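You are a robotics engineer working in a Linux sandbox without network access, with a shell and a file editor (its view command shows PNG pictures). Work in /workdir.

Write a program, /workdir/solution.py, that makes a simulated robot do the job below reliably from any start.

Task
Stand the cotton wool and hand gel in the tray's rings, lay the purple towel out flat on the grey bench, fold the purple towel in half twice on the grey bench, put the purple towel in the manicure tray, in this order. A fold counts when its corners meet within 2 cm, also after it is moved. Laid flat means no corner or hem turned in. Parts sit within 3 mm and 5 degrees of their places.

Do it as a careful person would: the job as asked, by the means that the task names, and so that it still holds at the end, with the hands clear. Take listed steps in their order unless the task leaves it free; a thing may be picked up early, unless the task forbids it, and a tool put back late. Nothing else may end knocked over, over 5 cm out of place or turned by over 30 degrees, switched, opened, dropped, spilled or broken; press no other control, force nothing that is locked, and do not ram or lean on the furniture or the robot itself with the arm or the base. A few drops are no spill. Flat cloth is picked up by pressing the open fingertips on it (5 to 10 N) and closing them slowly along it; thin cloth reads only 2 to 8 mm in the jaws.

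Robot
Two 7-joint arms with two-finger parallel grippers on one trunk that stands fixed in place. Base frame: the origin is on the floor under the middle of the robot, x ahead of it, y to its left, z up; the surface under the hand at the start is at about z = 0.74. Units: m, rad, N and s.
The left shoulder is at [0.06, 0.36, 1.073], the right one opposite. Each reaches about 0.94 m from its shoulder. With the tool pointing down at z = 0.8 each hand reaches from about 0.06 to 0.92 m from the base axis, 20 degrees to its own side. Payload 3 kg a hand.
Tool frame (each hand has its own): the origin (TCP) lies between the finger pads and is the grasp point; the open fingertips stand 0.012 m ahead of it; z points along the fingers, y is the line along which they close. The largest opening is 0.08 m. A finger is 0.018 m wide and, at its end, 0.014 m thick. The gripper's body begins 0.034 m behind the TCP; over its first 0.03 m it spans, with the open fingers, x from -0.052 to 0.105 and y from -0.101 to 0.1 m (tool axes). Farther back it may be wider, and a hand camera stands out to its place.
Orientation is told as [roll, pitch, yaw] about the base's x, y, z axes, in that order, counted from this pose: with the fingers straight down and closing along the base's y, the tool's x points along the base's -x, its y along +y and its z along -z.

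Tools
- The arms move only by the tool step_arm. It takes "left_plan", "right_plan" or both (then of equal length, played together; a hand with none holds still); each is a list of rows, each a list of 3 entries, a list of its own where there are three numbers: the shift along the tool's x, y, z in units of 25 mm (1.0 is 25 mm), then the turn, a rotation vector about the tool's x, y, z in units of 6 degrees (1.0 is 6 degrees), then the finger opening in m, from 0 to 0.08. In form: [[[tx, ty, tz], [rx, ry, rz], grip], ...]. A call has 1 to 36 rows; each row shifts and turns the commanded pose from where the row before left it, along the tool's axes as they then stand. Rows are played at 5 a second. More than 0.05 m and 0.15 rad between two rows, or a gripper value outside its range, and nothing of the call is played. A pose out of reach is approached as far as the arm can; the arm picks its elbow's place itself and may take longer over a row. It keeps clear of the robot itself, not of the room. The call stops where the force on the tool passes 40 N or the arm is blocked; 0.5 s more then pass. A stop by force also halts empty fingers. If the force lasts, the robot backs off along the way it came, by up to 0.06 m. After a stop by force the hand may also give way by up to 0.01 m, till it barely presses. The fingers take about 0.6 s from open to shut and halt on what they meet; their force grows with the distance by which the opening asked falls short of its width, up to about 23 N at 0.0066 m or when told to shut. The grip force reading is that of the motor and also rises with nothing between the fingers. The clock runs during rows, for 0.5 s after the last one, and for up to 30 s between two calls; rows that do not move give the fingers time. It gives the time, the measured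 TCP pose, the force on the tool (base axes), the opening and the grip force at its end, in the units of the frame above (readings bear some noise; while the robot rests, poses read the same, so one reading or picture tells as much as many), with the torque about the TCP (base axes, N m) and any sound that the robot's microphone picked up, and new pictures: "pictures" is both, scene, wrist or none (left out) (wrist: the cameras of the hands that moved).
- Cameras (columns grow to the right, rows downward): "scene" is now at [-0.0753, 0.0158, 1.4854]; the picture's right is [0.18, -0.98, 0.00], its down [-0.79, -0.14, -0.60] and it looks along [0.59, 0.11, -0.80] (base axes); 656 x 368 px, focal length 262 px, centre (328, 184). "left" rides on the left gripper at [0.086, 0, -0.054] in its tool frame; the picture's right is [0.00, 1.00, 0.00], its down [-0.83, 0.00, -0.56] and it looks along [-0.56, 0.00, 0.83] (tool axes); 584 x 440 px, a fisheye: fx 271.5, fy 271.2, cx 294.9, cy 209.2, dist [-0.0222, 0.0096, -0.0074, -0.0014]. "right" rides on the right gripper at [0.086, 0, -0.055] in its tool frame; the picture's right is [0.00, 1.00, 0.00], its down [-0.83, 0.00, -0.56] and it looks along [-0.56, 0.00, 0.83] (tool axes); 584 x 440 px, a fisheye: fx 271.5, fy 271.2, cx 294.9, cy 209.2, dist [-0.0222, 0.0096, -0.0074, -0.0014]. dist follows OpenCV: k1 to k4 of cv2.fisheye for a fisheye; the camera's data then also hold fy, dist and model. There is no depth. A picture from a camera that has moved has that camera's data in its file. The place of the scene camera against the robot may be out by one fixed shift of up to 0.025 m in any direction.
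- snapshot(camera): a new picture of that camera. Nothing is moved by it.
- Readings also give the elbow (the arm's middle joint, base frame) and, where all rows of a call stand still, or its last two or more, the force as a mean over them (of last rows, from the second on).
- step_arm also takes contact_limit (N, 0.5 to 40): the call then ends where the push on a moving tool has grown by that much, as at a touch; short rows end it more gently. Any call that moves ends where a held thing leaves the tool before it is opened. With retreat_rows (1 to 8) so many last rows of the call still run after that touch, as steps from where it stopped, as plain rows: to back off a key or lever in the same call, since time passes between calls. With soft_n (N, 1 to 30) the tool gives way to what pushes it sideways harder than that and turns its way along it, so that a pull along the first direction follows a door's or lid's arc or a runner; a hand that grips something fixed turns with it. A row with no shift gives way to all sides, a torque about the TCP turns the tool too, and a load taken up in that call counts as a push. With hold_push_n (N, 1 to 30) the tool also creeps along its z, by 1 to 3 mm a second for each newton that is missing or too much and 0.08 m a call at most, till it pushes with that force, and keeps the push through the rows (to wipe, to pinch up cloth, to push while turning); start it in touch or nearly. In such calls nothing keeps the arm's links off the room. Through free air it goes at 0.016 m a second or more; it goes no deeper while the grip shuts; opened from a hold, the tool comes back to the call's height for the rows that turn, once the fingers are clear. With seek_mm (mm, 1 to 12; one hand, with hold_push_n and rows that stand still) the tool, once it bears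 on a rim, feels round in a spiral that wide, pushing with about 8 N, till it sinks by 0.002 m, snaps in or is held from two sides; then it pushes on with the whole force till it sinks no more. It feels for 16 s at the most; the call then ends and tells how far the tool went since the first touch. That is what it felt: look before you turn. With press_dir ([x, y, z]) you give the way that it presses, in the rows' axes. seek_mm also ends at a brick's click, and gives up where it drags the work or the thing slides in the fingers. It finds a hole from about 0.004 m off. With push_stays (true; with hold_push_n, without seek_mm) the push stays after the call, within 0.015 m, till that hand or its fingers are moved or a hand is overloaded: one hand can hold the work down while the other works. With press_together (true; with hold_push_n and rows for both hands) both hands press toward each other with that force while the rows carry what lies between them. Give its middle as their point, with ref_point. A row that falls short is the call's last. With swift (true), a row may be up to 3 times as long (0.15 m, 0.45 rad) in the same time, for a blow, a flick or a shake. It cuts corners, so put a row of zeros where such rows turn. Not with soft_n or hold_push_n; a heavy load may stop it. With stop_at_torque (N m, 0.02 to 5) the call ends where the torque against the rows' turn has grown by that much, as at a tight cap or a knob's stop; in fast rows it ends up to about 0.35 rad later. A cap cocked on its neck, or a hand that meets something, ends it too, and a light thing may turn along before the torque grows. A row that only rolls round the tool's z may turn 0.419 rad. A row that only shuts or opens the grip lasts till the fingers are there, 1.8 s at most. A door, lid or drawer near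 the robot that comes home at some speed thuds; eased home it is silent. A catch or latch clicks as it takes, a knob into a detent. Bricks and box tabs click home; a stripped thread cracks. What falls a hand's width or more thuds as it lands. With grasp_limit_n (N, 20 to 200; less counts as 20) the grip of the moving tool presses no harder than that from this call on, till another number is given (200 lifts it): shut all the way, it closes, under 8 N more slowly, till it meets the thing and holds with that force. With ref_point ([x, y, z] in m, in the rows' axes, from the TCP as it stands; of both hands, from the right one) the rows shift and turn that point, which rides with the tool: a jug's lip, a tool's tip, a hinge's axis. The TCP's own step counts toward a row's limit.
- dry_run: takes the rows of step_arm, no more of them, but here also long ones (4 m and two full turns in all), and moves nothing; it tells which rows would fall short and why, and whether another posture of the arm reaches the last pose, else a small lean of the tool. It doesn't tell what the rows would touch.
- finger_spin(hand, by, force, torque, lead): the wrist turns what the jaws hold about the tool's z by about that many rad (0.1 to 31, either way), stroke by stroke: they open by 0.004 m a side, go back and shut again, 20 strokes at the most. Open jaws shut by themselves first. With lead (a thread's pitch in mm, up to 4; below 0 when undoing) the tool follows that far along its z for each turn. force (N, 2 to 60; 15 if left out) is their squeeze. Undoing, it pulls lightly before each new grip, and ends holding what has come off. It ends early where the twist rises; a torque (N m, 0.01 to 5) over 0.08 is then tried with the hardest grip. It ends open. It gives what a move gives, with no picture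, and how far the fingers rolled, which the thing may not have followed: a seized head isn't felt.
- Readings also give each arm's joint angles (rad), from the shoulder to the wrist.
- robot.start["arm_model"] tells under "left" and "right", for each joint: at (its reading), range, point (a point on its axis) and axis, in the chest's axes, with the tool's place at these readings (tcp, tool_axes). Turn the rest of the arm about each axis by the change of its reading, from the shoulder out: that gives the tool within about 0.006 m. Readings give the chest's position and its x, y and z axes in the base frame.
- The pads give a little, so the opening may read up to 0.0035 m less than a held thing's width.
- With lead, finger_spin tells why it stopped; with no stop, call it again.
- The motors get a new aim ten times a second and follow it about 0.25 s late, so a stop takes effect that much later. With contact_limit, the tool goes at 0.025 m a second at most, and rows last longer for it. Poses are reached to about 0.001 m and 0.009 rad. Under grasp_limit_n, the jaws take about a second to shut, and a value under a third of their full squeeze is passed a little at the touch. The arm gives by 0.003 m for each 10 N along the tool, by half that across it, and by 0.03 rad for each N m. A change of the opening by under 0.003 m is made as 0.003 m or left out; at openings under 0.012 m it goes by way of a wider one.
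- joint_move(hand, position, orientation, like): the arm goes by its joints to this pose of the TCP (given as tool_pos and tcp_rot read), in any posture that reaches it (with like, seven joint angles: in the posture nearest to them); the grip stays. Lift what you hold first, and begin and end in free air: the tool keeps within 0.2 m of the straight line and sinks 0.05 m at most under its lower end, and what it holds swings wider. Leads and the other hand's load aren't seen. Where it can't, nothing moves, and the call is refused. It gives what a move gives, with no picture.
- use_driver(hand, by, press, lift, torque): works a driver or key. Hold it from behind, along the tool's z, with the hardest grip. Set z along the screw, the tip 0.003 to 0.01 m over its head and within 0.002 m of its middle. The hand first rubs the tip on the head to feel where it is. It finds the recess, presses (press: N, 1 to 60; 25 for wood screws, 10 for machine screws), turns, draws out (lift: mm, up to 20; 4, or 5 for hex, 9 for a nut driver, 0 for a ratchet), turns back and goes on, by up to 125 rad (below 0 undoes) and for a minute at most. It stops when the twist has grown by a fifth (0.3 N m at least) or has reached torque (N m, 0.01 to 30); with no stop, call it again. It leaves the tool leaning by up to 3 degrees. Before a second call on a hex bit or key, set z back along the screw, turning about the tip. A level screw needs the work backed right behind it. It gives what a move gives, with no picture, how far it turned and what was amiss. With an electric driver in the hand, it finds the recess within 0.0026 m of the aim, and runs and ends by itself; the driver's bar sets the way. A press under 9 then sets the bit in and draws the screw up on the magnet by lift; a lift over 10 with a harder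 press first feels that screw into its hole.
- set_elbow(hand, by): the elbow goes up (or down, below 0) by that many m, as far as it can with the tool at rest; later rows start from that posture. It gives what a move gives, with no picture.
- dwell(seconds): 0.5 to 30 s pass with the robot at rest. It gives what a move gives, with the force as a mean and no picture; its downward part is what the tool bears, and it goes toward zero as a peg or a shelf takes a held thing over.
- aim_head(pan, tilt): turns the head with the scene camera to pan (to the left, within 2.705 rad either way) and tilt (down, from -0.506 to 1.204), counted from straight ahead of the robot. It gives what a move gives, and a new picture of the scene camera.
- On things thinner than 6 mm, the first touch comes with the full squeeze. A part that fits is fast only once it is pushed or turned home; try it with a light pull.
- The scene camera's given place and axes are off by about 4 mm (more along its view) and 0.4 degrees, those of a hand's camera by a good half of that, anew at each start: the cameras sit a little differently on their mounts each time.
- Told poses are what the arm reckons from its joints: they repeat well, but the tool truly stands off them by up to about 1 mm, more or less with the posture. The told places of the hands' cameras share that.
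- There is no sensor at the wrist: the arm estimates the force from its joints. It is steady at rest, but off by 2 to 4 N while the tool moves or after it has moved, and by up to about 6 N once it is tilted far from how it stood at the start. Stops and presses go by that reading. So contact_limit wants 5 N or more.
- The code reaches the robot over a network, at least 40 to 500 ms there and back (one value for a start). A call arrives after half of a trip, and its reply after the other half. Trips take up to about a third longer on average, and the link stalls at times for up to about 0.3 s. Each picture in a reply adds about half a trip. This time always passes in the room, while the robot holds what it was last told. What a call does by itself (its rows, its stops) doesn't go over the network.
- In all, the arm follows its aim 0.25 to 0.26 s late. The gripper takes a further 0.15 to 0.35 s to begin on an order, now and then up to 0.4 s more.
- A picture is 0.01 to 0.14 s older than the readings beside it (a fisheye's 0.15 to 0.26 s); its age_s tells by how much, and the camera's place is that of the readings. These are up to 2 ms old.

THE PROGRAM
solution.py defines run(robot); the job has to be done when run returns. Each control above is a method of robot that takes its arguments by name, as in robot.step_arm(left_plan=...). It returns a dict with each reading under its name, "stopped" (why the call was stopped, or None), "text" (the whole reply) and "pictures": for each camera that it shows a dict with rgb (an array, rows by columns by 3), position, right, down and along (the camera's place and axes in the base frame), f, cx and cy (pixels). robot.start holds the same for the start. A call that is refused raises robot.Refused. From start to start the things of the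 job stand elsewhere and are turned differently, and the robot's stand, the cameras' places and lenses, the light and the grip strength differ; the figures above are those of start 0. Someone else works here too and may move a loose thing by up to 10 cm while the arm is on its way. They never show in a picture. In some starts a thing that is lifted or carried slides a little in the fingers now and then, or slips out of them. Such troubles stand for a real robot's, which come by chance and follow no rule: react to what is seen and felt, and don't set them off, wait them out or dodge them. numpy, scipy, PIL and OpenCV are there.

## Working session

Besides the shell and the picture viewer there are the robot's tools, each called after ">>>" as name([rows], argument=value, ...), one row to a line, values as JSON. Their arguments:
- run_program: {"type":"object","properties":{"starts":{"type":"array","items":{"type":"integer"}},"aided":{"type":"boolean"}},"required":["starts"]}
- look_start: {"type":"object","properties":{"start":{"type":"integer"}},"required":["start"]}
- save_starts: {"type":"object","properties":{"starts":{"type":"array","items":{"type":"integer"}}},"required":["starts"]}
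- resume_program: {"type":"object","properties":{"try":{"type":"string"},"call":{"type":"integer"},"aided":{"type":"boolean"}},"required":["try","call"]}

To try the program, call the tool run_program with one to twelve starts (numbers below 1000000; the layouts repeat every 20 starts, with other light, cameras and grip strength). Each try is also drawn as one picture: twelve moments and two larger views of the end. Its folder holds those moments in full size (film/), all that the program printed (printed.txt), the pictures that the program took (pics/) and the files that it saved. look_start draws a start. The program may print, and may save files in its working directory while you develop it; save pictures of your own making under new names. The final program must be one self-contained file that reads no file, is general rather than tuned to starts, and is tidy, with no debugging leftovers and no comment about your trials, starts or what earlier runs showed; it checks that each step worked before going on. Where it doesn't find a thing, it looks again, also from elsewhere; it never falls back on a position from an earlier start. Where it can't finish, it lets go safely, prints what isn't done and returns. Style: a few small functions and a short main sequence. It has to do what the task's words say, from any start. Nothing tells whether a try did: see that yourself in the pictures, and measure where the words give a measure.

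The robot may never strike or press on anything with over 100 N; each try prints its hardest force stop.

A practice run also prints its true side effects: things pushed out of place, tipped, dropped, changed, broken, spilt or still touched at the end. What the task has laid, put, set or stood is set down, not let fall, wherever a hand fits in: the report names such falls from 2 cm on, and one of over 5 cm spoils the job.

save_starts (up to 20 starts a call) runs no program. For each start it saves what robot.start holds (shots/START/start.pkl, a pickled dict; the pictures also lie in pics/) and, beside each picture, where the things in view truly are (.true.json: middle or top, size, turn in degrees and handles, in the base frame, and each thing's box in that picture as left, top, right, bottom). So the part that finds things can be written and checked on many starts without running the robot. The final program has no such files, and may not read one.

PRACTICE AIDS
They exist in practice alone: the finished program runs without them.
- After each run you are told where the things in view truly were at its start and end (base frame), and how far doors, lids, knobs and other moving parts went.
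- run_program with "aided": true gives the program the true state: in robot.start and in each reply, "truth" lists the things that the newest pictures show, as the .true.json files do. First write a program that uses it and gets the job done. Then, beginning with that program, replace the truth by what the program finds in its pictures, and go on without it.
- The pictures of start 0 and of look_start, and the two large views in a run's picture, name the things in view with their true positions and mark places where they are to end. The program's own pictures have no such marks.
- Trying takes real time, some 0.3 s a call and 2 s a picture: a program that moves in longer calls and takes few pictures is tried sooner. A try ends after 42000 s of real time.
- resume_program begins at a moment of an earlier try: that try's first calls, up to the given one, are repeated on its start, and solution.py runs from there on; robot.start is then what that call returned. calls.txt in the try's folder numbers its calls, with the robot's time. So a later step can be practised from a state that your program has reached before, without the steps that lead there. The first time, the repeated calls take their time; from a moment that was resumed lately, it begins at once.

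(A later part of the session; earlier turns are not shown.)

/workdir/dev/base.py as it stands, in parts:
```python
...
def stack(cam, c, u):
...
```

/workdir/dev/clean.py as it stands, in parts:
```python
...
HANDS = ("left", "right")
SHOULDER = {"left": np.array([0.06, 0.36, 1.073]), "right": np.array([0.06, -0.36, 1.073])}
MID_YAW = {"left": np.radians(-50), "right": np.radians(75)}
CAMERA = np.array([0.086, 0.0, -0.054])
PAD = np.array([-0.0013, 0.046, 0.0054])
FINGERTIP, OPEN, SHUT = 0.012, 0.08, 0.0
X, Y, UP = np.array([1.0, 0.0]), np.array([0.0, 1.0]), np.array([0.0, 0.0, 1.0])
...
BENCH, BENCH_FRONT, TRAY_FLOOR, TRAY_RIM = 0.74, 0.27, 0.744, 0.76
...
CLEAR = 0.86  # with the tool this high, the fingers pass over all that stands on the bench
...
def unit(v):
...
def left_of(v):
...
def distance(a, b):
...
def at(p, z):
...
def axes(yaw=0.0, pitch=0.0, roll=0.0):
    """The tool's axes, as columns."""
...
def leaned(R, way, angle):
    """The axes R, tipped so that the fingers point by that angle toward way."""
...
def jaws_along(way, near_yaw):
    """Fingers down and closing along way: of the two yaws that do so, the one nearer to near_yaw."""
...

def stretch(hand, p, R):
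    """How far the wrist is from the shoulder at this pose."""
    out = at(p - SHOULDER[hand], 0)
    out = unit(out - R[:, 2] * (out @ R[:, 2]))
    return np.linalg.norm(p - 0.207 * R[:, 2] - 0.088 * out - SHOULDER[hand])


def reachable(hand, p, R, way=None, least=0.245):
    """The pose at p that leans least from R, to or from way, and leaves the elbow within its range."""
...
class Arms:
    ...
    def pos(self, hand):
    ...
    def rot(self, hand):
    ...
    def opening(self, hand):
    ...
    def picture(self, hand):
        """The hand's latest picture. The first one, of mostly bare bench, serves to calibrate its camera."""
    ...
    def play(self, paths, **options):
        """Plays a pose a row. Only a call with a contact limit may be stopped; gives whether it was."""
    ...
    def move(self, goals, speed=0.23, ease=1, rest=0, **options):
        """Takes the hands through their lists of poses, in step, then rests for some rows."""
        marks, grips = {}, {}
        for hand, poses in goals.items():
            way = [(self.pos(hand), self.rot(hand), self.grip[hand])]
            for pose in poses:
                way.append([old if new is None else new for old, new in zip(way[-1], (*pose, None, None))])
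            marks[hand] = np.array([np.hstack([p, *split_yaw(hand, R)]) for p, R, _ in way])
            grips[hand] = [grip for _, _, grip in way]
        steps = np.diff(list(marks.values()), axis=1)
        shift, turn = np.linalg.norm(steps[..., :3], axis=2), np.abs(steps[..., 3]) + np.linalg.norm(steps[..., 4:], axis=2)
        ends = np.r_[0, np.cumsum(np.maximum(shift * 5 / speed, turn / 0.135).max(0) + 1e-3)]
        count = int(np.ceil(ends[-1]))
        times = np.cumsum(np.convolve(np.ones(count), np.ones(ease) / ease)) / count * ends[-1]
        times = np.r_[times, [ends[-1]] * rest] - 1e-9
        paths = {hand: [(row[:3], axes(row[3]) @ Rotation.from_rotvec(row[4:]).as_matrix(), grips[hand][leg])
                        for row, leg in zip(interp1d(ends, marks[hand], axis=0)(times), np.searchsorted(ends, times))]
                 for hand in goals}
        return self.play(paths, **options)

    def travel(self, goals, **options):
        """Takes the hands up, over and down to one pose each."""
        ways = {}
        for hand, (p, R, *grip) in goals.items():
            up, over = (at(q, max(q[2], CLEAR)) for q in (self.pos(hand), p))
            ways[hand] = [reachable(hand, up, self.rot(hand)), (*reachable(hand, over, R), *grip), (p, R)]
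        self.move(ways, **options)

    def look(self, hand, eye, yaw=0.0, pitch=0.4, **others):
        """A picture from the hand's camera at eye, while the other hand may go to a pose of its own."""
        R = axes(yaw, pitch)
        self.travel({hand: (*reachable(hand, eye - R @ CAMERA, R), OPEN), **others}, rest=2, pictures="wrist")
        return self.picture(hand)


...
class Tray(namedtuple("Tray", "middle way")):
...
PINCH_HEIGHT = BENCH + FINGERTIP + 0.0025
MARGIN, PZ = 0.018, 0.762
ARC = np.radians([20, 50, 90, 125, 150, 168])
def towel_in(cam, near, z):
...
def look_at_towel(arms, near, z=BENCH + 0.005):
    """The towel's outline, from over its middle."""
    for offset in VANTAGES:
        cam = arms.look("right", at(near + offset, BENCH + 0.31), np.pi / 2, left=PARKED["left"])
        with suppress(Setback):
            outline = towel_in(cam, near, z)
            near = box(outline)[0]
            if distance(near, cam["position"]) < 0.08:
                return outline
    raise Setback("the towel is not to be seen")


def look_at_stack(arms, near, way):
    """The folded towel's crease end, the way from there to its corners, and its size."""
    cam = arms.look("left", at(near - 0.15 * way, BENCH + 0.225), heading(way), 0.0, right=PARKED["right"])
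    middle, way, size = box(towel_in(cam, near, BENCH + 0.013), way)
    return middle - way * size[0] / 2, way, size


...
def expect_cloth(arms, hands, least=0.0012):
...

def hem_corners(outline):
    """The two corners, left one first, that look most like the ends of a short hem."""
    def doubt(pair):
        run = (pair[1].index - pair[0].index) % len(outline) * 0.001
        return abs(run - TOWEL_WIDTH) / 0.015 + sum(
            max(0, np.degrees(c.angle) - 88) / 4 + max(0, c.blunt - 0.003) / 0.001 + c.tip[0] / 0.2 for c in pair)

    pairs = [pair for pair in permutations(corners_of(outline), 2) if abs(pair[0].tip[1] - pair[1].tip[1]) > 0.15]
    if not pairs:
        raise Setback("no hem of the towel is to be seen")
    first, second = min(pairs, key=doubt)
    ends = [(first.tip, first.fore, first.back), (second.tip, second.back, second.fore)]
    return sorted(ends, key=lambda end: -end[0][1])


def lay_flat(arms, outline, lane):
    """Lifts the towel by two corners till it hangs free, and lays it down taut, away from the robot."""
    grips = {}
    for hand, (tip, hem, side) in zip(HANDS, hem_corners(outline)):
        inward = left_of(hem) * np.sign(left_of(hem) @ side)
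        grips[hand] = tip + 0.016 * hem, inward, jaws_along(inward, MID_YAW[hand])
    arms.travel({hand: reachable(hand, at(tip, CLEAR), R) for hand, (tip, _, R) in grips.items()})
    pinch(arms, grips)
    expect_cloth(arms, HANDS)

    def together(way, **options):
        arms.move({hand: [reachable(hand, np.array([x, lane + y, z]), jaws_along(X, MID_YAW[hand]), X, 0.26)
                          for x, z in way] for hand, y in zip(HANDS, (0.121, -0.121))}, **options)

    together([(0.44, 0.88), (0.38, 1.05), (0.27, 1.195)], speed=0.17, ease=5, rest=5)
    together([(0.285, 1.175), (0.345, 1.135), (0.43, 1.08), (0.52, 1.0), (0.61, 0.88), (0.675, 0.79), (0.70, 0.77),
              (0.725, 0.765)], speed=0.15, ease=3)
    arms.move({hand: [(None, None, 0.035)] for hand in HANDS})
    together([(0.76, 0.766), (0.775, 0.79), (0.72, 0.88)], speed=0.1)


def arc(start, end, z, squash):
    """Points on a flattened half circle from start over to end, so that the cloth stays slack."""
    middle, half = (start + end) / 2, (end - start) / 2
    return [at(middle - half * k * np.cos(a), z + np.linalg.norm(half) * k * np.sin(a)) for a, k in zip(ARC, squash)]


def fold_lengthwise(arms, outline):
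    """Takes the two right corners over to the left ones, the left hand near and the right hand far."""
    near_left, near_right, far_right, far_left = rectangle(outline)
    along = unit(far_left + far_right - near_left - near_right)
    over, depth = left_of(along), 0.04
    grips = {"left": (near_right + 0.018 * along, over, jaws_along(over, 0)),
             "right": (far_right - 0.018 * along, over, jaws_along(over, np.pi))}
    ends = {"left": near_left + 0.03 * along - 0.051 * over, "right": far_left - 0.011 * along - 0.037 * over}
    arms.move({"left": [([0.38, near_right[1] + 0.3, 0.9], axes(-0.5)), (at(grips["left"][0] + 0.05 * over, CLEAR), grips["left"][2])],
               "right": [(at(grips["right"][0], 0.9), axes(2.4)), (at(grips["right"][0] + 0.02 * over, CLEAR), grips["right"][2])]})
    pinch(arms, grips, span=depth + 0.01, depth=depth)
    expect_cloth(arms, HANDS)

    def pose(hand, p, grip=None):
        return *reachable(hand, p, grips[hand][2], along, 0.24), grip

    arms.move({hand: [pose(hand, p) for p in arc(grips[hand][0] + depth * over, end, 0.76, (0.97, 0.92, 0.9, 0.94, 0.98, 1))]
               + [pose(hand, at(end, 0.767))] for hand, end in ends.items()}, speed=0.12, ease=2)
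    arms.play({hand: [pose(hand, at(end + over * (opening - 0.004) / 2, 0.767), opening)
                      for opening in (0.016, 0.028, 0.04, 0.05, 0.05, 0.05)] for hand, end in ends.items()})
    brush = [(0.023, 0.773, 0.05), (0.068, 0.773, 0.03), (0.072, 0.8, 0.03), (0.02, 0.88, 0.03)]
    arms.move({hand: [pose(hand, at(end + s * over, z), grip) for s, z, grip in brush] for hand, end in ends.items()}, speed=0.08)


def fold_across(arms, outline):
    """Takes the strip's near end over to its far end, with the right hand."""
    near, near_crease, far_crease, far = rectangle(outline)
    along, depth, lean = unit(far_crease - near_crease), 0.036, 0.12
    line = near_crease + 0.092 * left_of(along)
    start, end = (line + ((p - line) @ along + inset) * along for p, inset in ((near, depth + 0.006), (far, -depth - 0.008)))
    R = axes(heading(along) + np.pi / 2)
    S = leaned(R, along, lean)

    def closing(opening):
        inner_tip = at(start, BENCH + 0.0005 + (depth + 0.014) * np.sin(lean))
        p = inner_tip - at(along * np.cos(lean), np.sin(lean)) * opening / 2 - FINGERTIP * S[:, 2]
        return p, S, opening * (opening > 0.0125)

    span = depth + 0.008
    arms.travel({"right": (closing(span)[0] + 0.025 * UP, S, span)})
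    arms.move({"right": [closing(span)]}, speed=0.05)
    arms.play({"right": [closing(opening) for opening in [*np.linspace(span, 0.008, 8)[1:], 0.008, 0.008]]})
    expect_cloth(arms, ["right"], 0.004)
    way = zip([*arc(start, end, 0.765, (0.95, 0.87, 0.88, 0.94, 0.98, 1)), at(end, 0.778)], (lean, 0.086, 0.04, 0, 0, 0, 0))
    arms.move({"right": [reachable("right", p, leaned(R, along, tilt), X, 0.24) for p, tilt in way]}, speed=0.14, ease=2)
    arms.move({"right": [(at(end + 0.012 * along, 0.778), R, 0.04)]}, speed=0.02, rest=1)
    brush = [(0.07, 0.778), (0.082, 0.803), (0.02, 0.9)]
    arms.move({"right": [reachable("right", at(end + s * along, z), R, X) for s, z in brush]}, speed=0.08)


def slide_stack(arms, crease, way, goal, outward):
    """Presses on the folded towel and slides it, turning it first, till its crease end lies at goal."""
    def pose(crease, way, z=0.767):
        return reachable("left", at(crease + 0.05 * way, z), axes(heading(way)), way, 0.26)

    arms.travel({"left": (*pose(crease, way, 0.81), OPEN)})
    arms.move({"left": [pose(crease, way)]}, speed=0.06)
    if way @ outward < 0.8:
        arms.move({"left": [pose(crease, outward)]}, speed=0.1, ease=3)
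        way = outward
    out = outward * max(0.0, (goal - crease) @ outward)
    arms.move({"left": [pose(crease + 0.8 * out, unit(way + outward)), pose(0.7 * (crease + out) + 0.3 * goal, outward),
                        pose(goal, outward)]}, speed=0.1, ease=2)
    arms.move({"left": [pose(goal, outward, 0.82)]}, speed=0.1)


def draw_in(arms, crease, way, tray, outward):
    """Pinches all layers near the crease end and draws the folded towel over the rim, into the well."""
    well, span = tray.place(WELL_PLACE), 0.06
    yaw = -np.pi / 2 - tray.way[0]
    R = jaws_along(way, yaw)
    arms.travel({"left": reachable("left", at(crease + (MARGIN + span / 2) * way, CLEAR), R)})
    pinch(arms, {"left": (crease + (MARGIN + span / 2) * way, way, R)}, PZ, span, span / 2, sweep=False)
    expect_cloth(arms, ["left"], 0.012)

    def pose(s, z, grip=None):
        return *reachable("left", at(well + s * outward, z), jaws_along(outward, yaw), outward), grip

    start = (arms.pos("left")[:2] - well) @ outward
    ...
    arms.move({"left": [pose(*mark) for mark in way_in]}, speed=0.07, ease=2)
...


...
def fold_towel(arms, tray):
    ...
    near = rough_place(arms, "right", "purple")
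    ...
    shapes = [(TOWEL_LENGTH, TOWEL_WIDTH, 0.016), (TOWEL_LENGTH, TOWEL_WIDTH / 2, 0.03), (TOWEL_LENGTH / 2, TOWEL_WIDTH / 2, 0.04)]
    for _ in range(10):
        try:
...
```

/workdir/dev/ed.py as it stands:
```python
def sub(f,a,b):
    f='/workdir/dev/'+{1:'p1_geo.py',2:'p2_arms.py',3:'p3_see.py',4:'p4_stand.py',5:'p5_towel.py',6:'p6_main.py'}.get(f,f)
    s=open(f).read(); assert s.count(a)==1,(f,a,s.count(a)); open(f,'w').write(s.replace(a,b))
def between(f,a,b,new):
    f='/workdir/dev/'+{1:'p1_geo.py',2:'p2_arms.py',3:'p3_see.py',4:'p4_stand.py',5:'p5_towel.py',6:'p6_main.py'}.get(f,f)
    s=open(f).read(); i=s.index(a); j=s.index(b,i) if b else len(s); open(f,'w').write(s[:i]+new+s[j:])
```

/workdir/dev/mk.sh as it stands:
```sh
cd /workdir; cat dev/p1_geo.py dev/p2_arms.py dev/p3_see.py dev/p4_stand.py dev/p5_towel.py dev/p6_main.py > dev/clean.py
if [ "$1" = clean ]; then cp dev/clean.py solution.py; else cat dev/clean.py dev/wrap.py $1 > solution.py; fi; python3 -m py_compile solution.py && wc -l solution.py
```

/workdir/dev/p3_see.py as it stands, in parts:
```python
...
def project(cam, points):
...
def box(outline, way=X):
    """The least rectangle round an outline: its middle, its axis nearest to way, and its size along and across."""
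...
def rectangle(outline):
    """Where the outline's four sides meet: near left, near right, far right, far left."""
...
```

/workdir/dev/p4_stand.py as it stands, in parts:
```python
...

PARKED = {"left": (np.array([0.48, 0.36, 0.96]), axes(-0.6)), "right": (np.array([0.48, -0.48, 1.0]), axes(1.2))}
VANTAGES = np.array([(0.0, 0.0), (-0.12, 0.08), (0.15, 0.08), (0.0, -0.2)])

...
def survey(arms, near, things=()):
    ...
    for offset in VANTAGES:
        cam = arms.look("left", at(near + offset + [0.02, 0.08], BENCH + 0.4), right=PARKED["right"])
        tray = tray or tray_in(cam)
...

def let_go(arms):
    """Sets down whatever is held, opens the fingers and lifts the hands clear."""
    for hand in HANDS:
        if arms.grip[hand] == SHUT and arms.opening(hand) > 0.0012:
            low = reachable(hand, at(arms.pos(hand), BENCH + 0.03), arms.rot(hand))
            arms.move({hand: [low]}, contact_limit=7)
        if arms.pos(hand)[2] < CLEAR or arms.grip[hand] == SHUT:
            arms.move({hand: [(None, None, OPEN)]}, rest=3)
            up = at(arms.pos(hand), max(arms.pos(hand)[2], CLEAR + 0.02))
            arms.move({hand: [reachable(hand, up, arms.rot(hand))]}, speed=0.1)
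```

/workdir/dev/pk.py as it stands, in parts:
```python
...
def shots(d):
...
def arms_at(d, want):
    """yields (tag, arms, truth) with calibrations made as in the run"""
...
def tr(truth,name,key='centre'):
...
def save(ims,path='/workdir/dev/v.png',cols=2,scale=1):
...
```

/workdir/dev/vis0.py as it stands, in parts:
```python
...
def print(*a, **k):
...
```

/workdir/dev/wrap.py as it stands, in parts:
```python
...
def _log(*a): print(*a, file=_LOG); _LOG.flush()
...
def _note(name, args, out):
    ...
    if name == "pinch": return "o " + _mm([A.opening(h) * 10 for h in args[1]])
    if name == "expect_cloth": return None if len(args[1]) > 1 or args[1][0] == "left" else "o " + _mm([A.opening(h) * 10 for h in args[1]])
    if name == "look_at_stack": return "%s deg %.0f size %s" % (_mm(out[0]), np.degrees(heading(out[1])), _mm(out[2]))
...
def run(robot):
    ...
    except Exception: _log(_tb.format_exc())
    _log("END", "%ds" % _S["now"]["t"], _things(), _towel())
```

```bash
cd /workdir && python3 dev/L.py 024 towel 164 166 168 174 | sed 's/ blunt[^|]*//g' | cut -c1-1500; for s in 161 163 167 170 172 173 175 176; do echo -n "$s "; grep -h "TRIAL\|fold_len\|fold_acr\|expect\|pinch o" runs/024_start$s/log.txt | python3 -c "
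import sys,re
o=[]
for l in sys.stdin:
    l=l.strip()
    if 'fold_len' in l and 'rel' in l:
        r=[list(map(int,x.split())) for x in l.split('rel ')[1].split(',')]; o.append('F1 %d %d far %d %d'%(*r[0],r[2][0]-r[1][0],r[2][1]-r[1][1]))
    elif 'fold_acr' in l: continue
    elif 'TRIAL' in l: o.append(l[6:])
    elif 'expect' in l or len(l.split())==5: o.append(l.split(' ',3)[3])
print(' | '.join(o))"; done
```

```text
start164 30 free_lane -107 mounts 2 -8 19 / 23 -24 -17 | 36 pinch o 36 80 | 40 FLAT open 0.94 top 11 z 3 3 3 7 | 41 as F size 405 285 deg -0| 46 pinch o 84 88 | 50 FLAT open 0.88 top 29 z 8 19 3 6 | 51 as F size 398 280 deg -1| 56 pinch o 40 28 | 60 FLAT open 0.92 top 13 z 3 3 3 7 | 61 as F size 404 283 deg -5| 66 pinch o 68 88 | STOP 67 FLAT the held thing left the tool | 67 FLAT SB stopped in row 9 (right hand): the held thing left the tool; the comma | 72 let_go cot(542 349 778) han(422 355 788) man(477 251 750) | 78 pinch o 44 32 | 82 FLAT open 1.00 top 9 z 3 3 3 5 | 83 as T size 440 279 deg -2| 88 pinch o 44 44 | 91 F1 top 24 near -8 -4 far 2 1 | 92 as T size 455 140 deg -1| 95 o 72 | 98 F2 top 51 z 18 3 3 20 MAX 154 -141 64, -4 8, -2 11 | 99 as F size 273 182 deg -1 | REACH 101 pinch ['left hand out of reach, approached as far as the arm can: row 1 (row 1: the arm would meet the other arm; short by 0.023 m and 0.0 rad)'] [0.288, 0.578, | 101 pinch SB a pose is out of reach | 101 FLAT SB a pose is out of reach | REACH 103 let_go ['left hand out of reach, approached as far as the arm can: row 2 (row 2: the arm would meet the other arm; short by 0.007 m and 0.0 rad)'] [-0.009, 0.6, | 105 let_go cot(542 349 778) han(422 355 788) man(477 251 750) | 111 pinch o 44 36 | 115 FLAT open 0.33 top 49 z 3 3 3 13 | 119 let_go cot(542 349 778) han(422 355 788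) man(477 251 750) | END 333s cot(542 349 778) han(422 355 788) man(477 251 750) top 49 z 3 3 3 13 MAX 321 -28 109, -24 -209, -3
start166 36 free_lane -200 mounts 17 6 28 / 17 18 -6 | 42 pinch o 28 35 | 46 FLAT open 1.00 top 9 z 3 6 3 7 | 47 as T size 439 278 deg -0| 52 pinch o 42 42 | 55 F1 top 23 near -7 -3 far 3 -3 | 56 as T size 456 137 deg 2| 59 o 46 | 62 F2 top 50 z 17 6 3 21 MAX 199 -196 39, -14 20, -11 18 | 63 as F size 288 155 deg 1 | REACH 64 FLAT ['left hand out of reach, approached as far as the arm can: row 10 (row 10: the arm would meet the other arm; short by 0.011 m and 0.0 rad)'] [0.559, 0.576, | REACH 65 pinch ['left hand out of reach, approached as far as the arm can: row 1 (row 1: the arm would meet the other arm; short by 0.035 m and 0.0 rad)'] [0.564, 0.599,  | 65 pinch SB a pose is out of reach | 65 FLAT SB a pose is out of reach | 69 let_go cot(614 264 778) han(494 261 788) man(556 162 750) | REACH 72 pinch ['left hand out of reach, approached as far as the arm can: row 1 (row 1: the arm would meet the other arm; short by 0.023 m and 0.0 rad)'] [0.581, 0.635,  | 72 pinch SB a pose is out of reach | 72 FLAT SB a pose is out of reach | 76 let_go cot(614 264 778) han(494 261 788) man(556 162 750) | 82 pinch o 42 59 | 86 FLAT open 0.33 top 46 z 3 3 7 3 | 90 let_go cot(614 264 778) han(494 261 788) man(556 162 750) | 94 let_go cot(614 264 778) han(494 261 788) man(556 162 750) | 98 let_go cot(614 264 778) han(494 261 788) man(556 162 750) | 102 let_go cot(614 264 778) han(494 261 788) man(556 162 750) | END 267s cot(614 264 778) han(494 261 788) man(556 162 750) top 46 z 3 3 7 3 MAX 
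start168 52 free_lane -121 mounts 11 9 -17 / -13 -21 42 | 58 pinch o 35 74 | STOP 59 FLAT the held thing left the tool | 59 FLAT SB stopped in row 8 (right hand): the held thing left the tool; the comma | 64 let_go cot(539 350 778) han(422 331 788) man(496 242 750) | 70 pinch o 27 47 | STOP 72 FLAT the force on the tool passed its limit at 48 N (the readings | 72 FLAT SB stopped in row 1 (left hand): the force on the tool passed its limit a | touch | 78 let_go cot(539 350 778) han(422 331 788) man(496 242 750) | 82 let_go cot(539 350 778) han(422 331 788) man(496 242 750) | 86 let_go cot(539 350 778) han(422 331 788) man(496 242 750) | 90 let_go cot(539 350 778) han(422 331 788) man(496 242 750) | 94 let_go cot(539 350 778) han(422 331 788) man(496 242 750) | 98 let_go cot(539 350 778) han(422 331 788) man(496 242 750) | 102 let_go cot(539 350 778) han(422 331 788) man(496 242 750) | 106 let_go cot(539 350 778) han(422 331 788) man(496 242 750) | 110 let_go cot(539 350 778) han(422 331 788) man(496 242 750) | END 262s cot(539 350 778) han(422 331 788) man(496 242 750) top -650 z -723 -737 -690 -737 MAX 398 130 180, -18 398, 24 189
start174 31 free_lane -3 mounts -6 3 14 / 19 12 26 | 37 pinch o 41 53 | 41 FLAT open 1.00 top 14 z 5 4 3 6 | 42 as T size 440 278 deg -2| 47 pinch o 44 46 | 50 F1 top 23 near -7 -4 far 5 -7 | 51 as T size 454 143 deg -0| 54 o 87 | REACH 56 F2 ['right hand out of reach, approached as far as the arm can: row 3 (row 3: the arm is stretched; short by 0.005 m and 0.035 rad)'] [0.239, -0.216, -0.248, 2.6 | 57 F2 top 38 z 3 13 3 8 MAX 37 -14 1, -37 3, -31 1 | REACH 60 look_at_towel ['right hand out of reach, approached as far as the arm can: row 9 (row 9: the arm is stretched; short by 0.019 m and 0.07 rad)'] [0.237, -0.215, - | 60 let_go cot(546 469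 778) han(426 461 788) man(492 364 750) | REACH 63 look_at_towel ['right hand out of reach, approached as far as the arm can: row 9 (row 9: the arm is stretched; short by 0.02 m and 0.07 rad)'] [0.237, -0.215, -0 | 63 let_go cot(546 469 778) han(426 461 788) man(492 364 750) | REACH 66 look_at_towel ['right hand out of reach, approached as far as the arm can: row 9 (row 9: the arm is stretched; short by 0.017 m and 0.052 rad)'] [0.239, -0.216,  | 66 let_go cot(546 469 778) han(426 461 788) man(492 364 750) | REACH 69 look_at_towel ['right hand out of reach, approached as far as the arm can: row 9 (row 9: the arm is stretched; short by 0.015 m and 0.052 rad)'] [0.237, -0.209,  | 69 let_go cot(546 469 778) han(426 461 788) man(492 364 750) | REACH 72 look_at_towel ['right hand out of reach, approached as far as the arm can: row 9 (row 9: t
161 F1 -13 7 far 3 -5 | o 74 | o 181 | m18 z762 from169 o18.1 a 2 8 -6 c -2 -8 -6 M 14 > a 3 8 -6 c -1 -8 -6 M 14 | o 202 | m52 z762 from134 o20.2 a 3 8 -6 c -1 -8 -6 M 14 > a 1 6 -7 c -2 -8 -5 M 13 | real 0.029 0.759 | o 255 | end a 2 5 -5 c -2 -6 -3 M 13
163 F1 -7 13 far 1 -2 | o 69 | o 167 | m40 z762 from149 o16.7 a 1 9 -8 c 2 -3 14 M 24 > a 1 8 -10 c 1 -3 13 M 24 | o 167 | m18 z759 from170 o16.7 a 1 8 -10 c 1 -4 14 M 24 > a 1 6 -11 c 2 -4 13 M 24 | real 0.052 0.759 | o 186 | end a -3 1 -13 c 0 -8 16 M 27
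167 F1 -9 -5 far 4 -3 | o 78 | o 149 | m18 z759 from173 o14.9 a 4 11 -13 c 0 -6 1 M 25 > a 4 8 -14 c -1 -8 3 M 25 | o 168 | m52 z759 from133 o16.8 a 4 9 -14 c 0 -7 2 M 25 > a 4 7 -19 c 0 -8 -4 M 26 | real 0.029 0.762 | o 313 | end a 1 1 -5 c -1 -3 0 M 30
170 F1 -7 2 far 2 -8 | o 72 | o 200 | m29 z759 from157 o20.0 a 3 12 -15 c -3 -8 -1 M 28 > a 2 11 -10 c -2 -7 1 M 21 | o 180 | m40 z762 from145 o18.0 a 2 11 -10 c -2 -6 0 M 21 > a 2 8 -11 c -4 -10 0 M 21 | real 0.018 0.759 | o 180 | end a 0 6 -7 c -2 -7 -1 M 15
172 F1 -11 -1 far 7 -3 | o 67 | o 161 | m52 z759 from135 o16.1 a 7 12 -2 c 1 -1 -1 M 14 > a 7 9 -4 c 1 -2 -2 M 13 | o 211 | m29 z762 from127 o21.1 a 7 9 -4 c 1 -2 -2 M 13 > a 6 8 -5 c 0 -3 -2 M 13 | real 0.04 0.759 | o 181 | end a 0 3 -7 c 2 -3 1 M 13
173 F1 -9 5 far -3 -5 | o 68 | o 162 | m18 z762 from170 o16.2 a -2 5 -9 c 0 -7 -3 M 14 > a -2 5 -9 c 0 -6 2 M 16 | o 204 | m52 z762 from136 o20.4 a -2 5 -9 c 0 -6 2 M 16 > a 2 8 -3 c 1 -6 7 M 17 | real 0.029 0.759 | o 196 | end a -3 2 -13 c -2 -7 8 M 24
175 F1 -14 -7 far 6 -2 | o 67 | o 169 | m29 z762 from153 o16.9 a 6 16 2 c 2 4 6 M 16 > a 6 17 4 c 1 2 7 M 17 | o 162 | m40 z759 from140 o16.2 a 6 17 4 c 1 3 7 M 17 > a 6 18 5 c 2 3 8 M 18 | real 0.018 0.762 | o 146 | end a -34 -29 -45 c 4 3 13 M 41
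176 F1 -6 1 far 5 -5 | o 66 | o 175 | m52 z762 from136 o17.5 a 5 11 -7 c -3 -6 6 M 21 > a 5 8 -10 c -2 -5 8 M 22 | o 211 | m29 z759 from136 o21.1 a 5 8 -9 c -2 -5 9 M 22 > a 5 7 -12 c -3 -7 1 M 20 | real 0.04 0.762 | o 172 | end a 3 4 -12 c -2 -9 -2 M 20
```

```bash
cd /workdir
cat > dev/t19.py <<'E'
exec(open('/workdir/dev/pk.py').read())
import glob,re
ims=[]
for d in sorted(glob.glob('/workdir/runs/02[34]_*')):
    log=open(d+'/log.txt').read(); d=d.split('/')[-1]
    m=re.search(r'(\d+) \d+s fold_lengthwise.*\n(\d+) .*\n\d+ \d+s expect_cloth o (\d+)',log)
    if not m: continue
    for tag,A,T in arms_at(d,lambda t:t.split()[0]==m.group(2)):
        cam=A.picture('right'); K=np.array(tr(T,'purple towel')['own_corners'])
        o=towel_in(cam,K[:,:2].mean(0),BENCH+0.007)
        near,nc,fc,far=rectangle(o); al=unit(fc-nc); line=nc+0.092*left_of(al)
        start=line+((near-line)@al+0.042)*al if d[:3]=='024' else line+0.036*al
        e=o[np.abs((o-line)@left_of(al))<0.003]; e=((e-K[1,:2])@al).min()
        print(d,'o',m.group(3),'start-c1 %d across %d c0-c1 %d edge-c1 %d z0 %d'%((start-K[1,:2])@al*1000,(start-K[1,:2])@left_of(al)*1000,(K[0]-K[1])[:2]@al*1000,e*1000,K[0,2]*1000-740))
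        if d in('024_start164','024_start166','024_start174','024_start161'):
            l=np.arange(-.1,.1,.0005); c=K[1]-[0,.07,0]; g=np.stack(np.broadcast_arrays(c[0]-l[:,None]*.7+.03,c[1]-l,0.747),-1)
            u,v=np.float32(project(cam,g)); ims.append(cv2.remap(cam['rgb'],u,v,cv2.INTER_CUBIC))
save(ims,cols=4,scale=.75)
E
python3 dev/t19.py
```

```text
023_start162 o 61 start-c1 22 across -42 c0-c1 4 edge-c1 0 z0 14
023_start165 o 49 start-c1 28 across -39 c0-c1 4 edge-c1 0 z0 13
023_start166 o 46 start-c1 23 across -39 c0-c1 5 edge-c1 0 z0 12
023_start168 o 47 start-c1 22 across -41 c0-c1 3 edge-c1 -2 z0 16
023_start171 o 57 start-c1 31 across -36 c0-c1 7 edge-c1 1 z0 11
023_start173 o 71 start-c1 33 across -37 c0-c1 11 edge-c1 0 z0 13
023_start177 o 46 start-c1 29 across -43 c0-c1 6 edge-c1 0 z0 15
023_start179 o 70 start-c1 30 across -35 c0-c1 9 edge-c1 0 z0 11
024_start161 o 74 start-c1 45 across -43 c0-c1 13 edge-c1 0 z0 15
024_start163 o 69 start-c1 44 across -48 c0-c1 6 edge-c1 -1 z0 9
024_start164 o 72 start-c1 46 across -41 c0-c1 7 edge-c1 0 z0 15
024_start166 o 46 start-c1 44 across -42 c0-c1 7 edge-c1 -1 z0 13
024_start167 o 78 start-c1 46 across -40 c0-c1 8 edge-c1 0 z0 12
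024_start170 o 72 start-c1 45 across -43 c0-c1 6 edge-c1 0 z0 16
024_start172 o 67 start-c1 43 across -40 c0-c1 10 edge-c1 0 z0 9
024_start173 o 68 start-c1 44 across -46 c0-c1 9 edge-c1 -1 z0 13
024_start174 o 87 start-c1 49 across -40 c0-c1 6 edge-c1 4 z0 10
024_start175 o 67 start-c1 46 across -41 c0-c1 14 edge-c1 0 z0 9
024_start176 o 66 start-c1 44 across -48 c0-c1 6 edge-c1 -3 z0 9
```

View /workdir/dev/v.png

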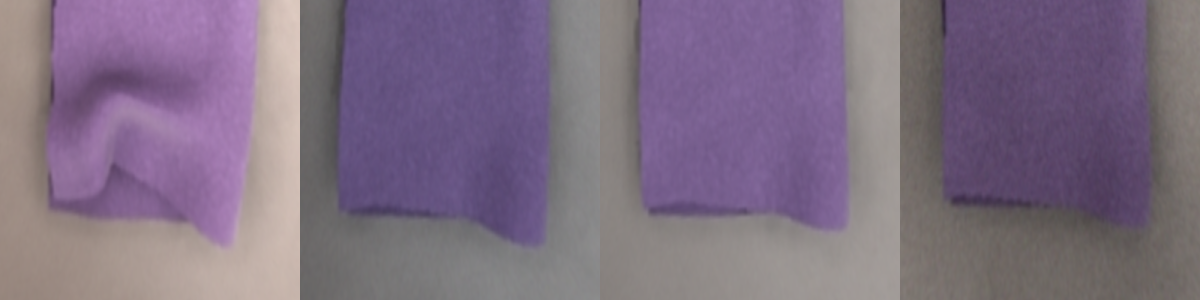

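```bash
cd /workdir && cat > dev/t20.py <<'E'
exec(open('/workdir/dev/pk.py').read())
import sys
ims=[]
for a in sys.argv[1:]:
    d,ns=a.split(':')
    for tag,A,T in arms_at(d,lambda t:t.split()[0] in ns.split(',')):
        cam=A.picture('right'); K=np.array(tr(T,'purple towel')['own_corners']); c=np.array(tr(T,'purple towel')['centre'])
        l=np.arange(-.26,.26,.00135); g=np.stack(np.broadcast_arrays(c[0]-l[:,None],c[1]-l,0.745),-1)
        u,v=np.float32(project(cam,g)); im=cv2.remap(cam['rgb'],u,v,cv2.INTER_CUBIC)
        px=lambda p:(int((c[1]-p[1]+.26)/.00135),int((c[0]-p[0]+.26)/.00135))
        for i,k in enumerate(K): cv2.putText(im,str(i),px(k),0,.5,(255,255,0),1); cv2.circle(im,px(k),2,(255,255,0),-1)
        try:
            for tip,hem,side in hem_corners(towel_in(cam,c[:2],BENCH+0.004)):
                cv2.line(im,px(tip),px(tip+.04*hem),(0,255,0)); cv2.line(im,px(tip),px(tip+.04*side),(255,0,0))
        except Setback: pass
        cv2.putText(im,d[-3:]+' '+tag.split()[0],(5,15),0,.5,(255,255,255),1); ims.append(im)
save(ims,cols=4,scale=.85)
E
python3 - <<'E'
exec(open('/workdir/dev/pk.py').read())
for d in('024_start164','024_start168'): print([t.split()[0] for t,*_ in shots(d) if 'look_at_towel' in t])
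E
```

```text
['31', '41', '51', '61', '73', '83', '92', '99', '106', '116', '117', '118', '119']
['53', '65', '79', '80', '81', '82', '83', '84', '85', '86', '87', '88', '89', '90', '91', '92', '93', '94', '95', '96', '97', '98', '99', '100', '101', '102', '103', '104', '105', '106', '107', '108', '109', '110']
```

```bash
cd /workdir && python3 dev/t20.py 024_start164:31,41,51,61,73,99 024_start168:53,65
```

```text
(no output)
```

View /workdir/dev/v.png

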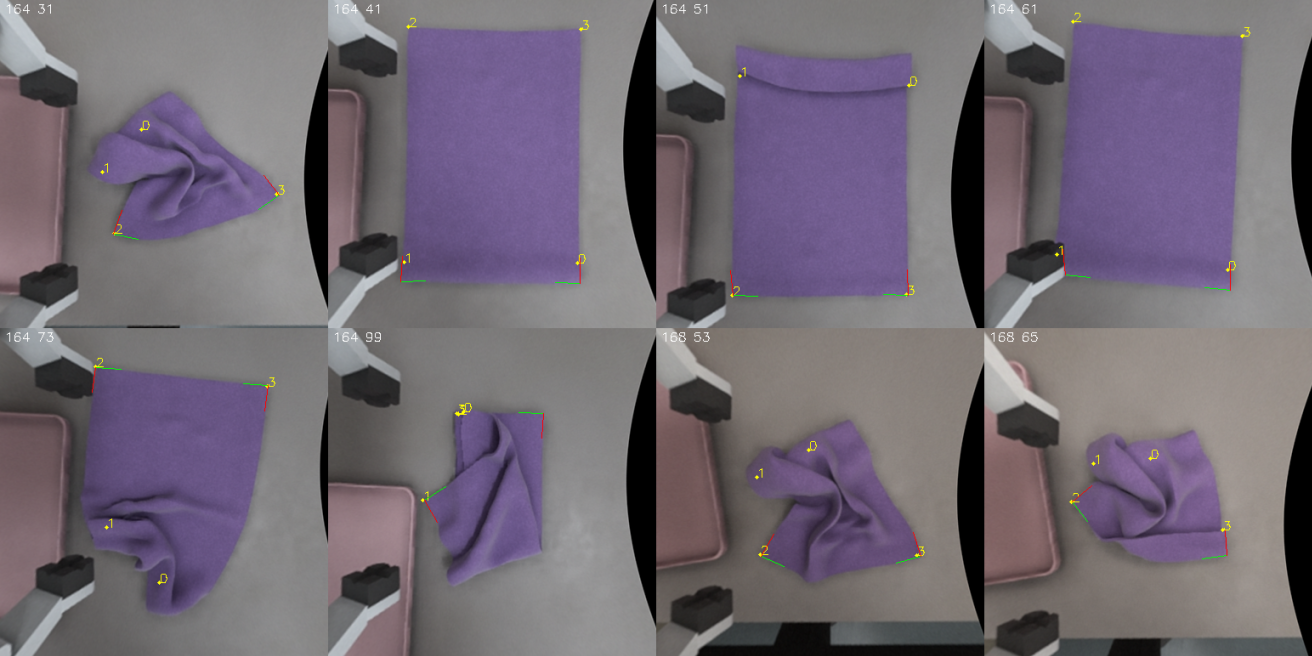

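```bash
cd /workdir && python3 dev/L.py 024 things | sed 's/ man([^)]*)//g; s/ | touch//g' | awk 'length>330' | cut -c1-900
```

```text
start168 6 take o 51.5 yaw -120 | 12 carry n 6 slid 0 | 14 seat at 0 0 4 | 16 stand cot(539 350 778) han(431 454 784) | 22 take o 32.0 yaw 0 | 23 carry SB gel slipped | 26 let_go cot(539 350 778) han(430 454 784) | 32 take o 31.2 yaw -0 | 34 carry SB gel slipped | 37 let_go cot(539 350 778) han(428 422 784) | 43 take o 30.8 yaw -0 | 47 carry n 4 slid -1 | 49 seat at 1 0 4 | 51 stand cot(539 350 778) han(422 331 788)
start170 6 take o 51.6 yaw -140 | 10 carry SB jar slipped | 13 let_go cot(518 469 774) han(411 483 784) | 19 take o 51.6 yaw -150 | 20 carry SB jar slipped | 23 let_go cot(518 468 774) han(411 483 784) | 29 take o 51.2 yaw -150 | 34 carry n 5 slid 0 | 36 seat at 0 0 4 | 38 stand cot(537 348 778) han(411 483 784) | 44 take o 32.0 yaw -0 | 48 carry n 4 slid 2 | 50 seat at 0 0 4 | 52 stand cot(538 347 778) han(420 365 788)
start172 4 take SB jar has been moved | 6 let_go cot(549 512 774) han(403 467 784) | 12 take o 52.1 yaw 20 | 16 carry SB jar slipped | 19 let_go cot(540 477 774) han(403 467 784) | 25 take o 52.1 yaw 20 | 29 carry n 4 slid 0 | 31 seat at -1 0 2 | 33 stand cot(512 371 778) han(403 467 784) | 39 take o 30.6 yaw -0 | 43 carry n 4 slid 0 | 45 seat at 0 0 5 | 47 stand cot(512 371 778) han(394 355 788)
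```

```bash
cd /workdir && python3 - <<'E'
exec(open('/workdir/dev/ed.py').read())
# arms
between(2,'    def look(',None,'''    def look(self, hand, eye, yaw=0.0, pitch=0.4):
        """A picture from the hand's camera at eye, with the other hand parked."""
        R = axes(yaw, pitch)
        goals = {name: (np.array(place), axes(turn)) for name, (place, turn) in PARKED.items()}
        self.travel({**goals, hand: (*reachable(hand, eye - R @ CAMERA, R), OPEN)}, rest=2, pictures="wrist")
        return self.picture(hand)
''')
sub(1,'''CAMERA =''','''PARKED = {"left": ([0.48, 0.36, 0.96], -0.6), "right": ([0.48, -0.48, 1.0], 1.2)}
CAMERA =''')
sub(1,'''def stretch(''','''def nearer_hand(p):
    return min(HANDS, key=lambda hand: distance(p, SHOULDER[hand]))


def stretch(''')
between(4,'PARKED = ','VANTAGES','')
sub(4,', right=PARKED["right"])',')')
between(4,'def let_go(',None,'''def let_go(arms):
    """Sets down whatever is held, well in from the bench's edge, opens the fingers and lifts the hands clear."""
    def attempt(places, **options):
        with suppress(Setback):
            if places:
                arms.move({hand: [reachable(hand, p, arms.rot(hand))] for hand, p in places.items()}, **options)

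    holding = [hand for hand in HANDS if arms.grip[hand] == SHUT and arms.opening(hand) > 0.0012]
    attempt({hand: np.array([0.65, arms.pos(hand)[1], CLEAR]) for hand in holding if arms.pos(hand)[2] > 0.95})
    attempt({hand: at(arms.pos(hand), BENCH + 0.03) for hand in holding}, contact_limit=7)
    arms.move({hand: [(None, None, OPEN)] for hand in HANDS}, rest=3)
    attempt({hand: at(arms.pos(hand), CLEAR + 0.02) for hand in HANDS if arms.pos(hand)[2] < CLEAR}, speed=0.1)
''')
sub(5,'''        cam = arms.look("right", at(near + offset, BENCH + 0.31), np.pi / 2, left=PARKED["left"])
''','''        hand = nearer_hand(near)
        cam = arms.look(hand, at(near + offset, BENCH + 0.31), np.sign(MID_YAW[hand]) * np.pi / 2)
''')
sub(5,', 0.0, right=PARKED["right"])',', 0.0)')
sub(5,', left=PARKED["left"])',')')
sub(5,'''def hem_corners(outline):
    """The two corners, left one first, that look most like the ends of a short hem."""''','''def hem_corners(outline, favour):
    """The two corners, left one first, that look most like the ends of a short hem; at best one on the favoured side."""''')
sub(5,'+ c.tip[0] / 0.2 for c','- c.tip @ favour / 0.2 for c')
between(5,'def lay_flat(','    grips = {}','''def lay_flat(arms, corners, lane):
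    """Lifts the towel by two corners till it hangs free, and lays it down taut, away from the robot."""
''')
sub(5,'zip(HANDS, hem_corners(outline))','zip(HANDS, corners)')
between(5,'    def together(','def arc(','''    def together(way, half=0.119, **options):
        arms.move({hand: [reachable(hand, np.array([x, lane + y, z]), jaws_along(X, MID_YAW[hand]), X, 0.26)
                          for x, z in way] for hand, y in zip(HANDS, (half, -half))}, **options)

    together([(0.44, 0.88), (0.38, 1.05), (0.27, 1.18)], 0.113, speed=0.17, ease=5, rest=5)
    together([(0.29, 1.16), (0.35, 1.125), (0.43, 1.08), (0.52, 1.0), (0.61, 0.88), (0.675, 0.79), (0.70, 0.77),
              (0.725, 0.765)], 0.117, speed=0.15, ease=3)
    arms.move({hand: [(None, None, 0.035)] for hand in HANDS})
    together([(0.76, 0.766), (0.775, 0.79), (0.72, 0.88)], speed=0.1)


''')
sub(5,'over, depth = left_of(along), 0.04\n','over, depth = left_of(along), 0.042\n')
sub(5,'''near_left + 0.03 * along - 0.051 * over, "right": far_left - 0.011 * along - 0.037 * over}''','''near_left + 0.028 * along - 0.049 * over, "right": far_left - 0.013 * along - 0.04 * over}''')
between(5,'def fold_across(','def slide_stack','''def fold_across(arms, outline):
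    """Takes the strip's near end over to its far end."""
    _, near_crease, far_crease, far = rectangle(outline)
    along, depth, span, lean = unit(far_crease - near_crease), 0.04, 0.048, 0.1
    line = near_crease + 0.092 * left_of(along)
    ahead, aside = ((outline - line) @ way for way in (along, left_of(along)))
    start = line + (ahead[np.abs(aside) < 0.01].min() + depth) * along
    end = line + ((far - line) @ along - 0.044) * along
    hand = nearer_hand(end)
    R = jaws_along(along, MID_YAW[hand])
    S = leaned(R, along, lean)

    def closing(opening):
        p = at(start, BENCH + 0.0065) - at(along * np.cos(lean), np.sin(lean)) * opening / 2 - FINGERTIP * S[:, 2]
        return p, S, opening * (opening > 0.0125)

    if arms.pos(hand)[2] < 1.02 or hand != nearer_hand(box(outline)[0]):
        arms.look(hand, at(box(outline)[0], BENCH + 0.31), np.sign(MID_YAW[hand]) * np.pi / 2)
    arms.travel({hand: (closing(span)[0] + 0.025 * UP, S, span)})
    arms.move({hand: [closing(span)]}, speed=0.05)
    arms.play({hand: [closing(opening) for opening in [*np.linspace(span, 0.008, 8)[1:], 0.008, 0.008]]})
    expect_cloth(arms, [hand], 0.005)
    way = zip([*arc(start, end, 0.765, (0.95, 0.87, 0.88, 0.94, 0.98, 1)), at(end, 0.778)], (lean, 0.08, 0.04, 0, 0, 0, 0))
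    arms.move({hand: [reachable(hand, p, leaned(R, along, tilt), X, 0.24) for p, tilt in way]}, speed=0.14, ease=2)
    arms.move({hand: [(at(end + 0.012 * along, 0.778), R, 0.04)]}, speed=0.02, rest=1)
    brush = [(0.07, 0.778), (0.082, 0.803), (0.02, 0.9)]
    arms.move({hand: [reachable(hand, at(end + s * along, z), R, X) for s, z in brush]}, speed=0.08)


''')
sub(5,'''    if arms.pos(hand)[2] < 1.02 or hand != nearer_hand(box(outline)[0]):
        arms.look(hand, at(box(outline)[0], BENCH + 0.31), np.sign(MID_YAW[hand]) * np.pi / 2)
    arms.travel({hand: (closing(span)[0] + 0.025 * UP, S, span)})
''','''    arms.travel({hand: (closing(span)[0] + 0.025 * UP, S, span)})
''')
sub(2,'''        """Takes the hands up, over and down to one pose each."""
        ways = {}
        for hand, (p, R, *grip) in goals.items():
''','''        """Takes the hands up, over and down to one pose each. A hand without one is parked."""
        ways = {}
        for hand, (place, yaw) in PARKED.items():
            p, R, *grip = goals.get(hand, (np.array(place), axes(yaw)))
''')
sub(2,'''        """A picture from the hand's camera at eye, with the other hand parked."""
        R = axes(yaw, pitch)
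        goals = {name: (np.array(place), axes(turn)) for name, (place, turn) in PARKED.items()}
        self.travel({**goals, hand: (*reachable(hand, eye - R @ CAMERA, R), OPEN)}, rest=2, pictures="wrist")
''','''        """A picture from the hand's camera at eye."""
        R = axes(yaw, pitch)
        self.travel({hand: (*reachable(hand, eye - R @ CAMERA, R), OPEN)}, rest=2, pictures="wrist")
''')
sub(5,'MARGIN, PZ = 0.018, 0.762','MARGIN, PZ = 0.032, 0.761')
sub(5,'expect_cloth(arms, ["left"], 0.012)','expect_cloth(arms, ["left"], 0.015)')
sub(6,'    for _ in range(10):','    for attempt in range(10):')
sub(6,'lay_flat(arms, outline, lane)','lay_flat(arms, hem_corners(outline, X if attempt % 2 else -X), lane)')
sub('wrap.py','''    _log("END"''','''    robot.aim_head(pan=2.7, tilt=-0.5)
    _log("END"''')
sub('wrap.py','''len(args[1]) > 1 or args[1][0] == "left"''','''len(args[1]) > 1 or args[2] > 0.01''')
E
sh dev/mk.sh && python3 dev/fake2.py
```

```text
843 solution.py
seconds [183, 166, 182, 166, 162, 176, 161, 166, 166, 164, 163, 165, 163, 159, 165, 165, 164, 188, 166, 162]
```

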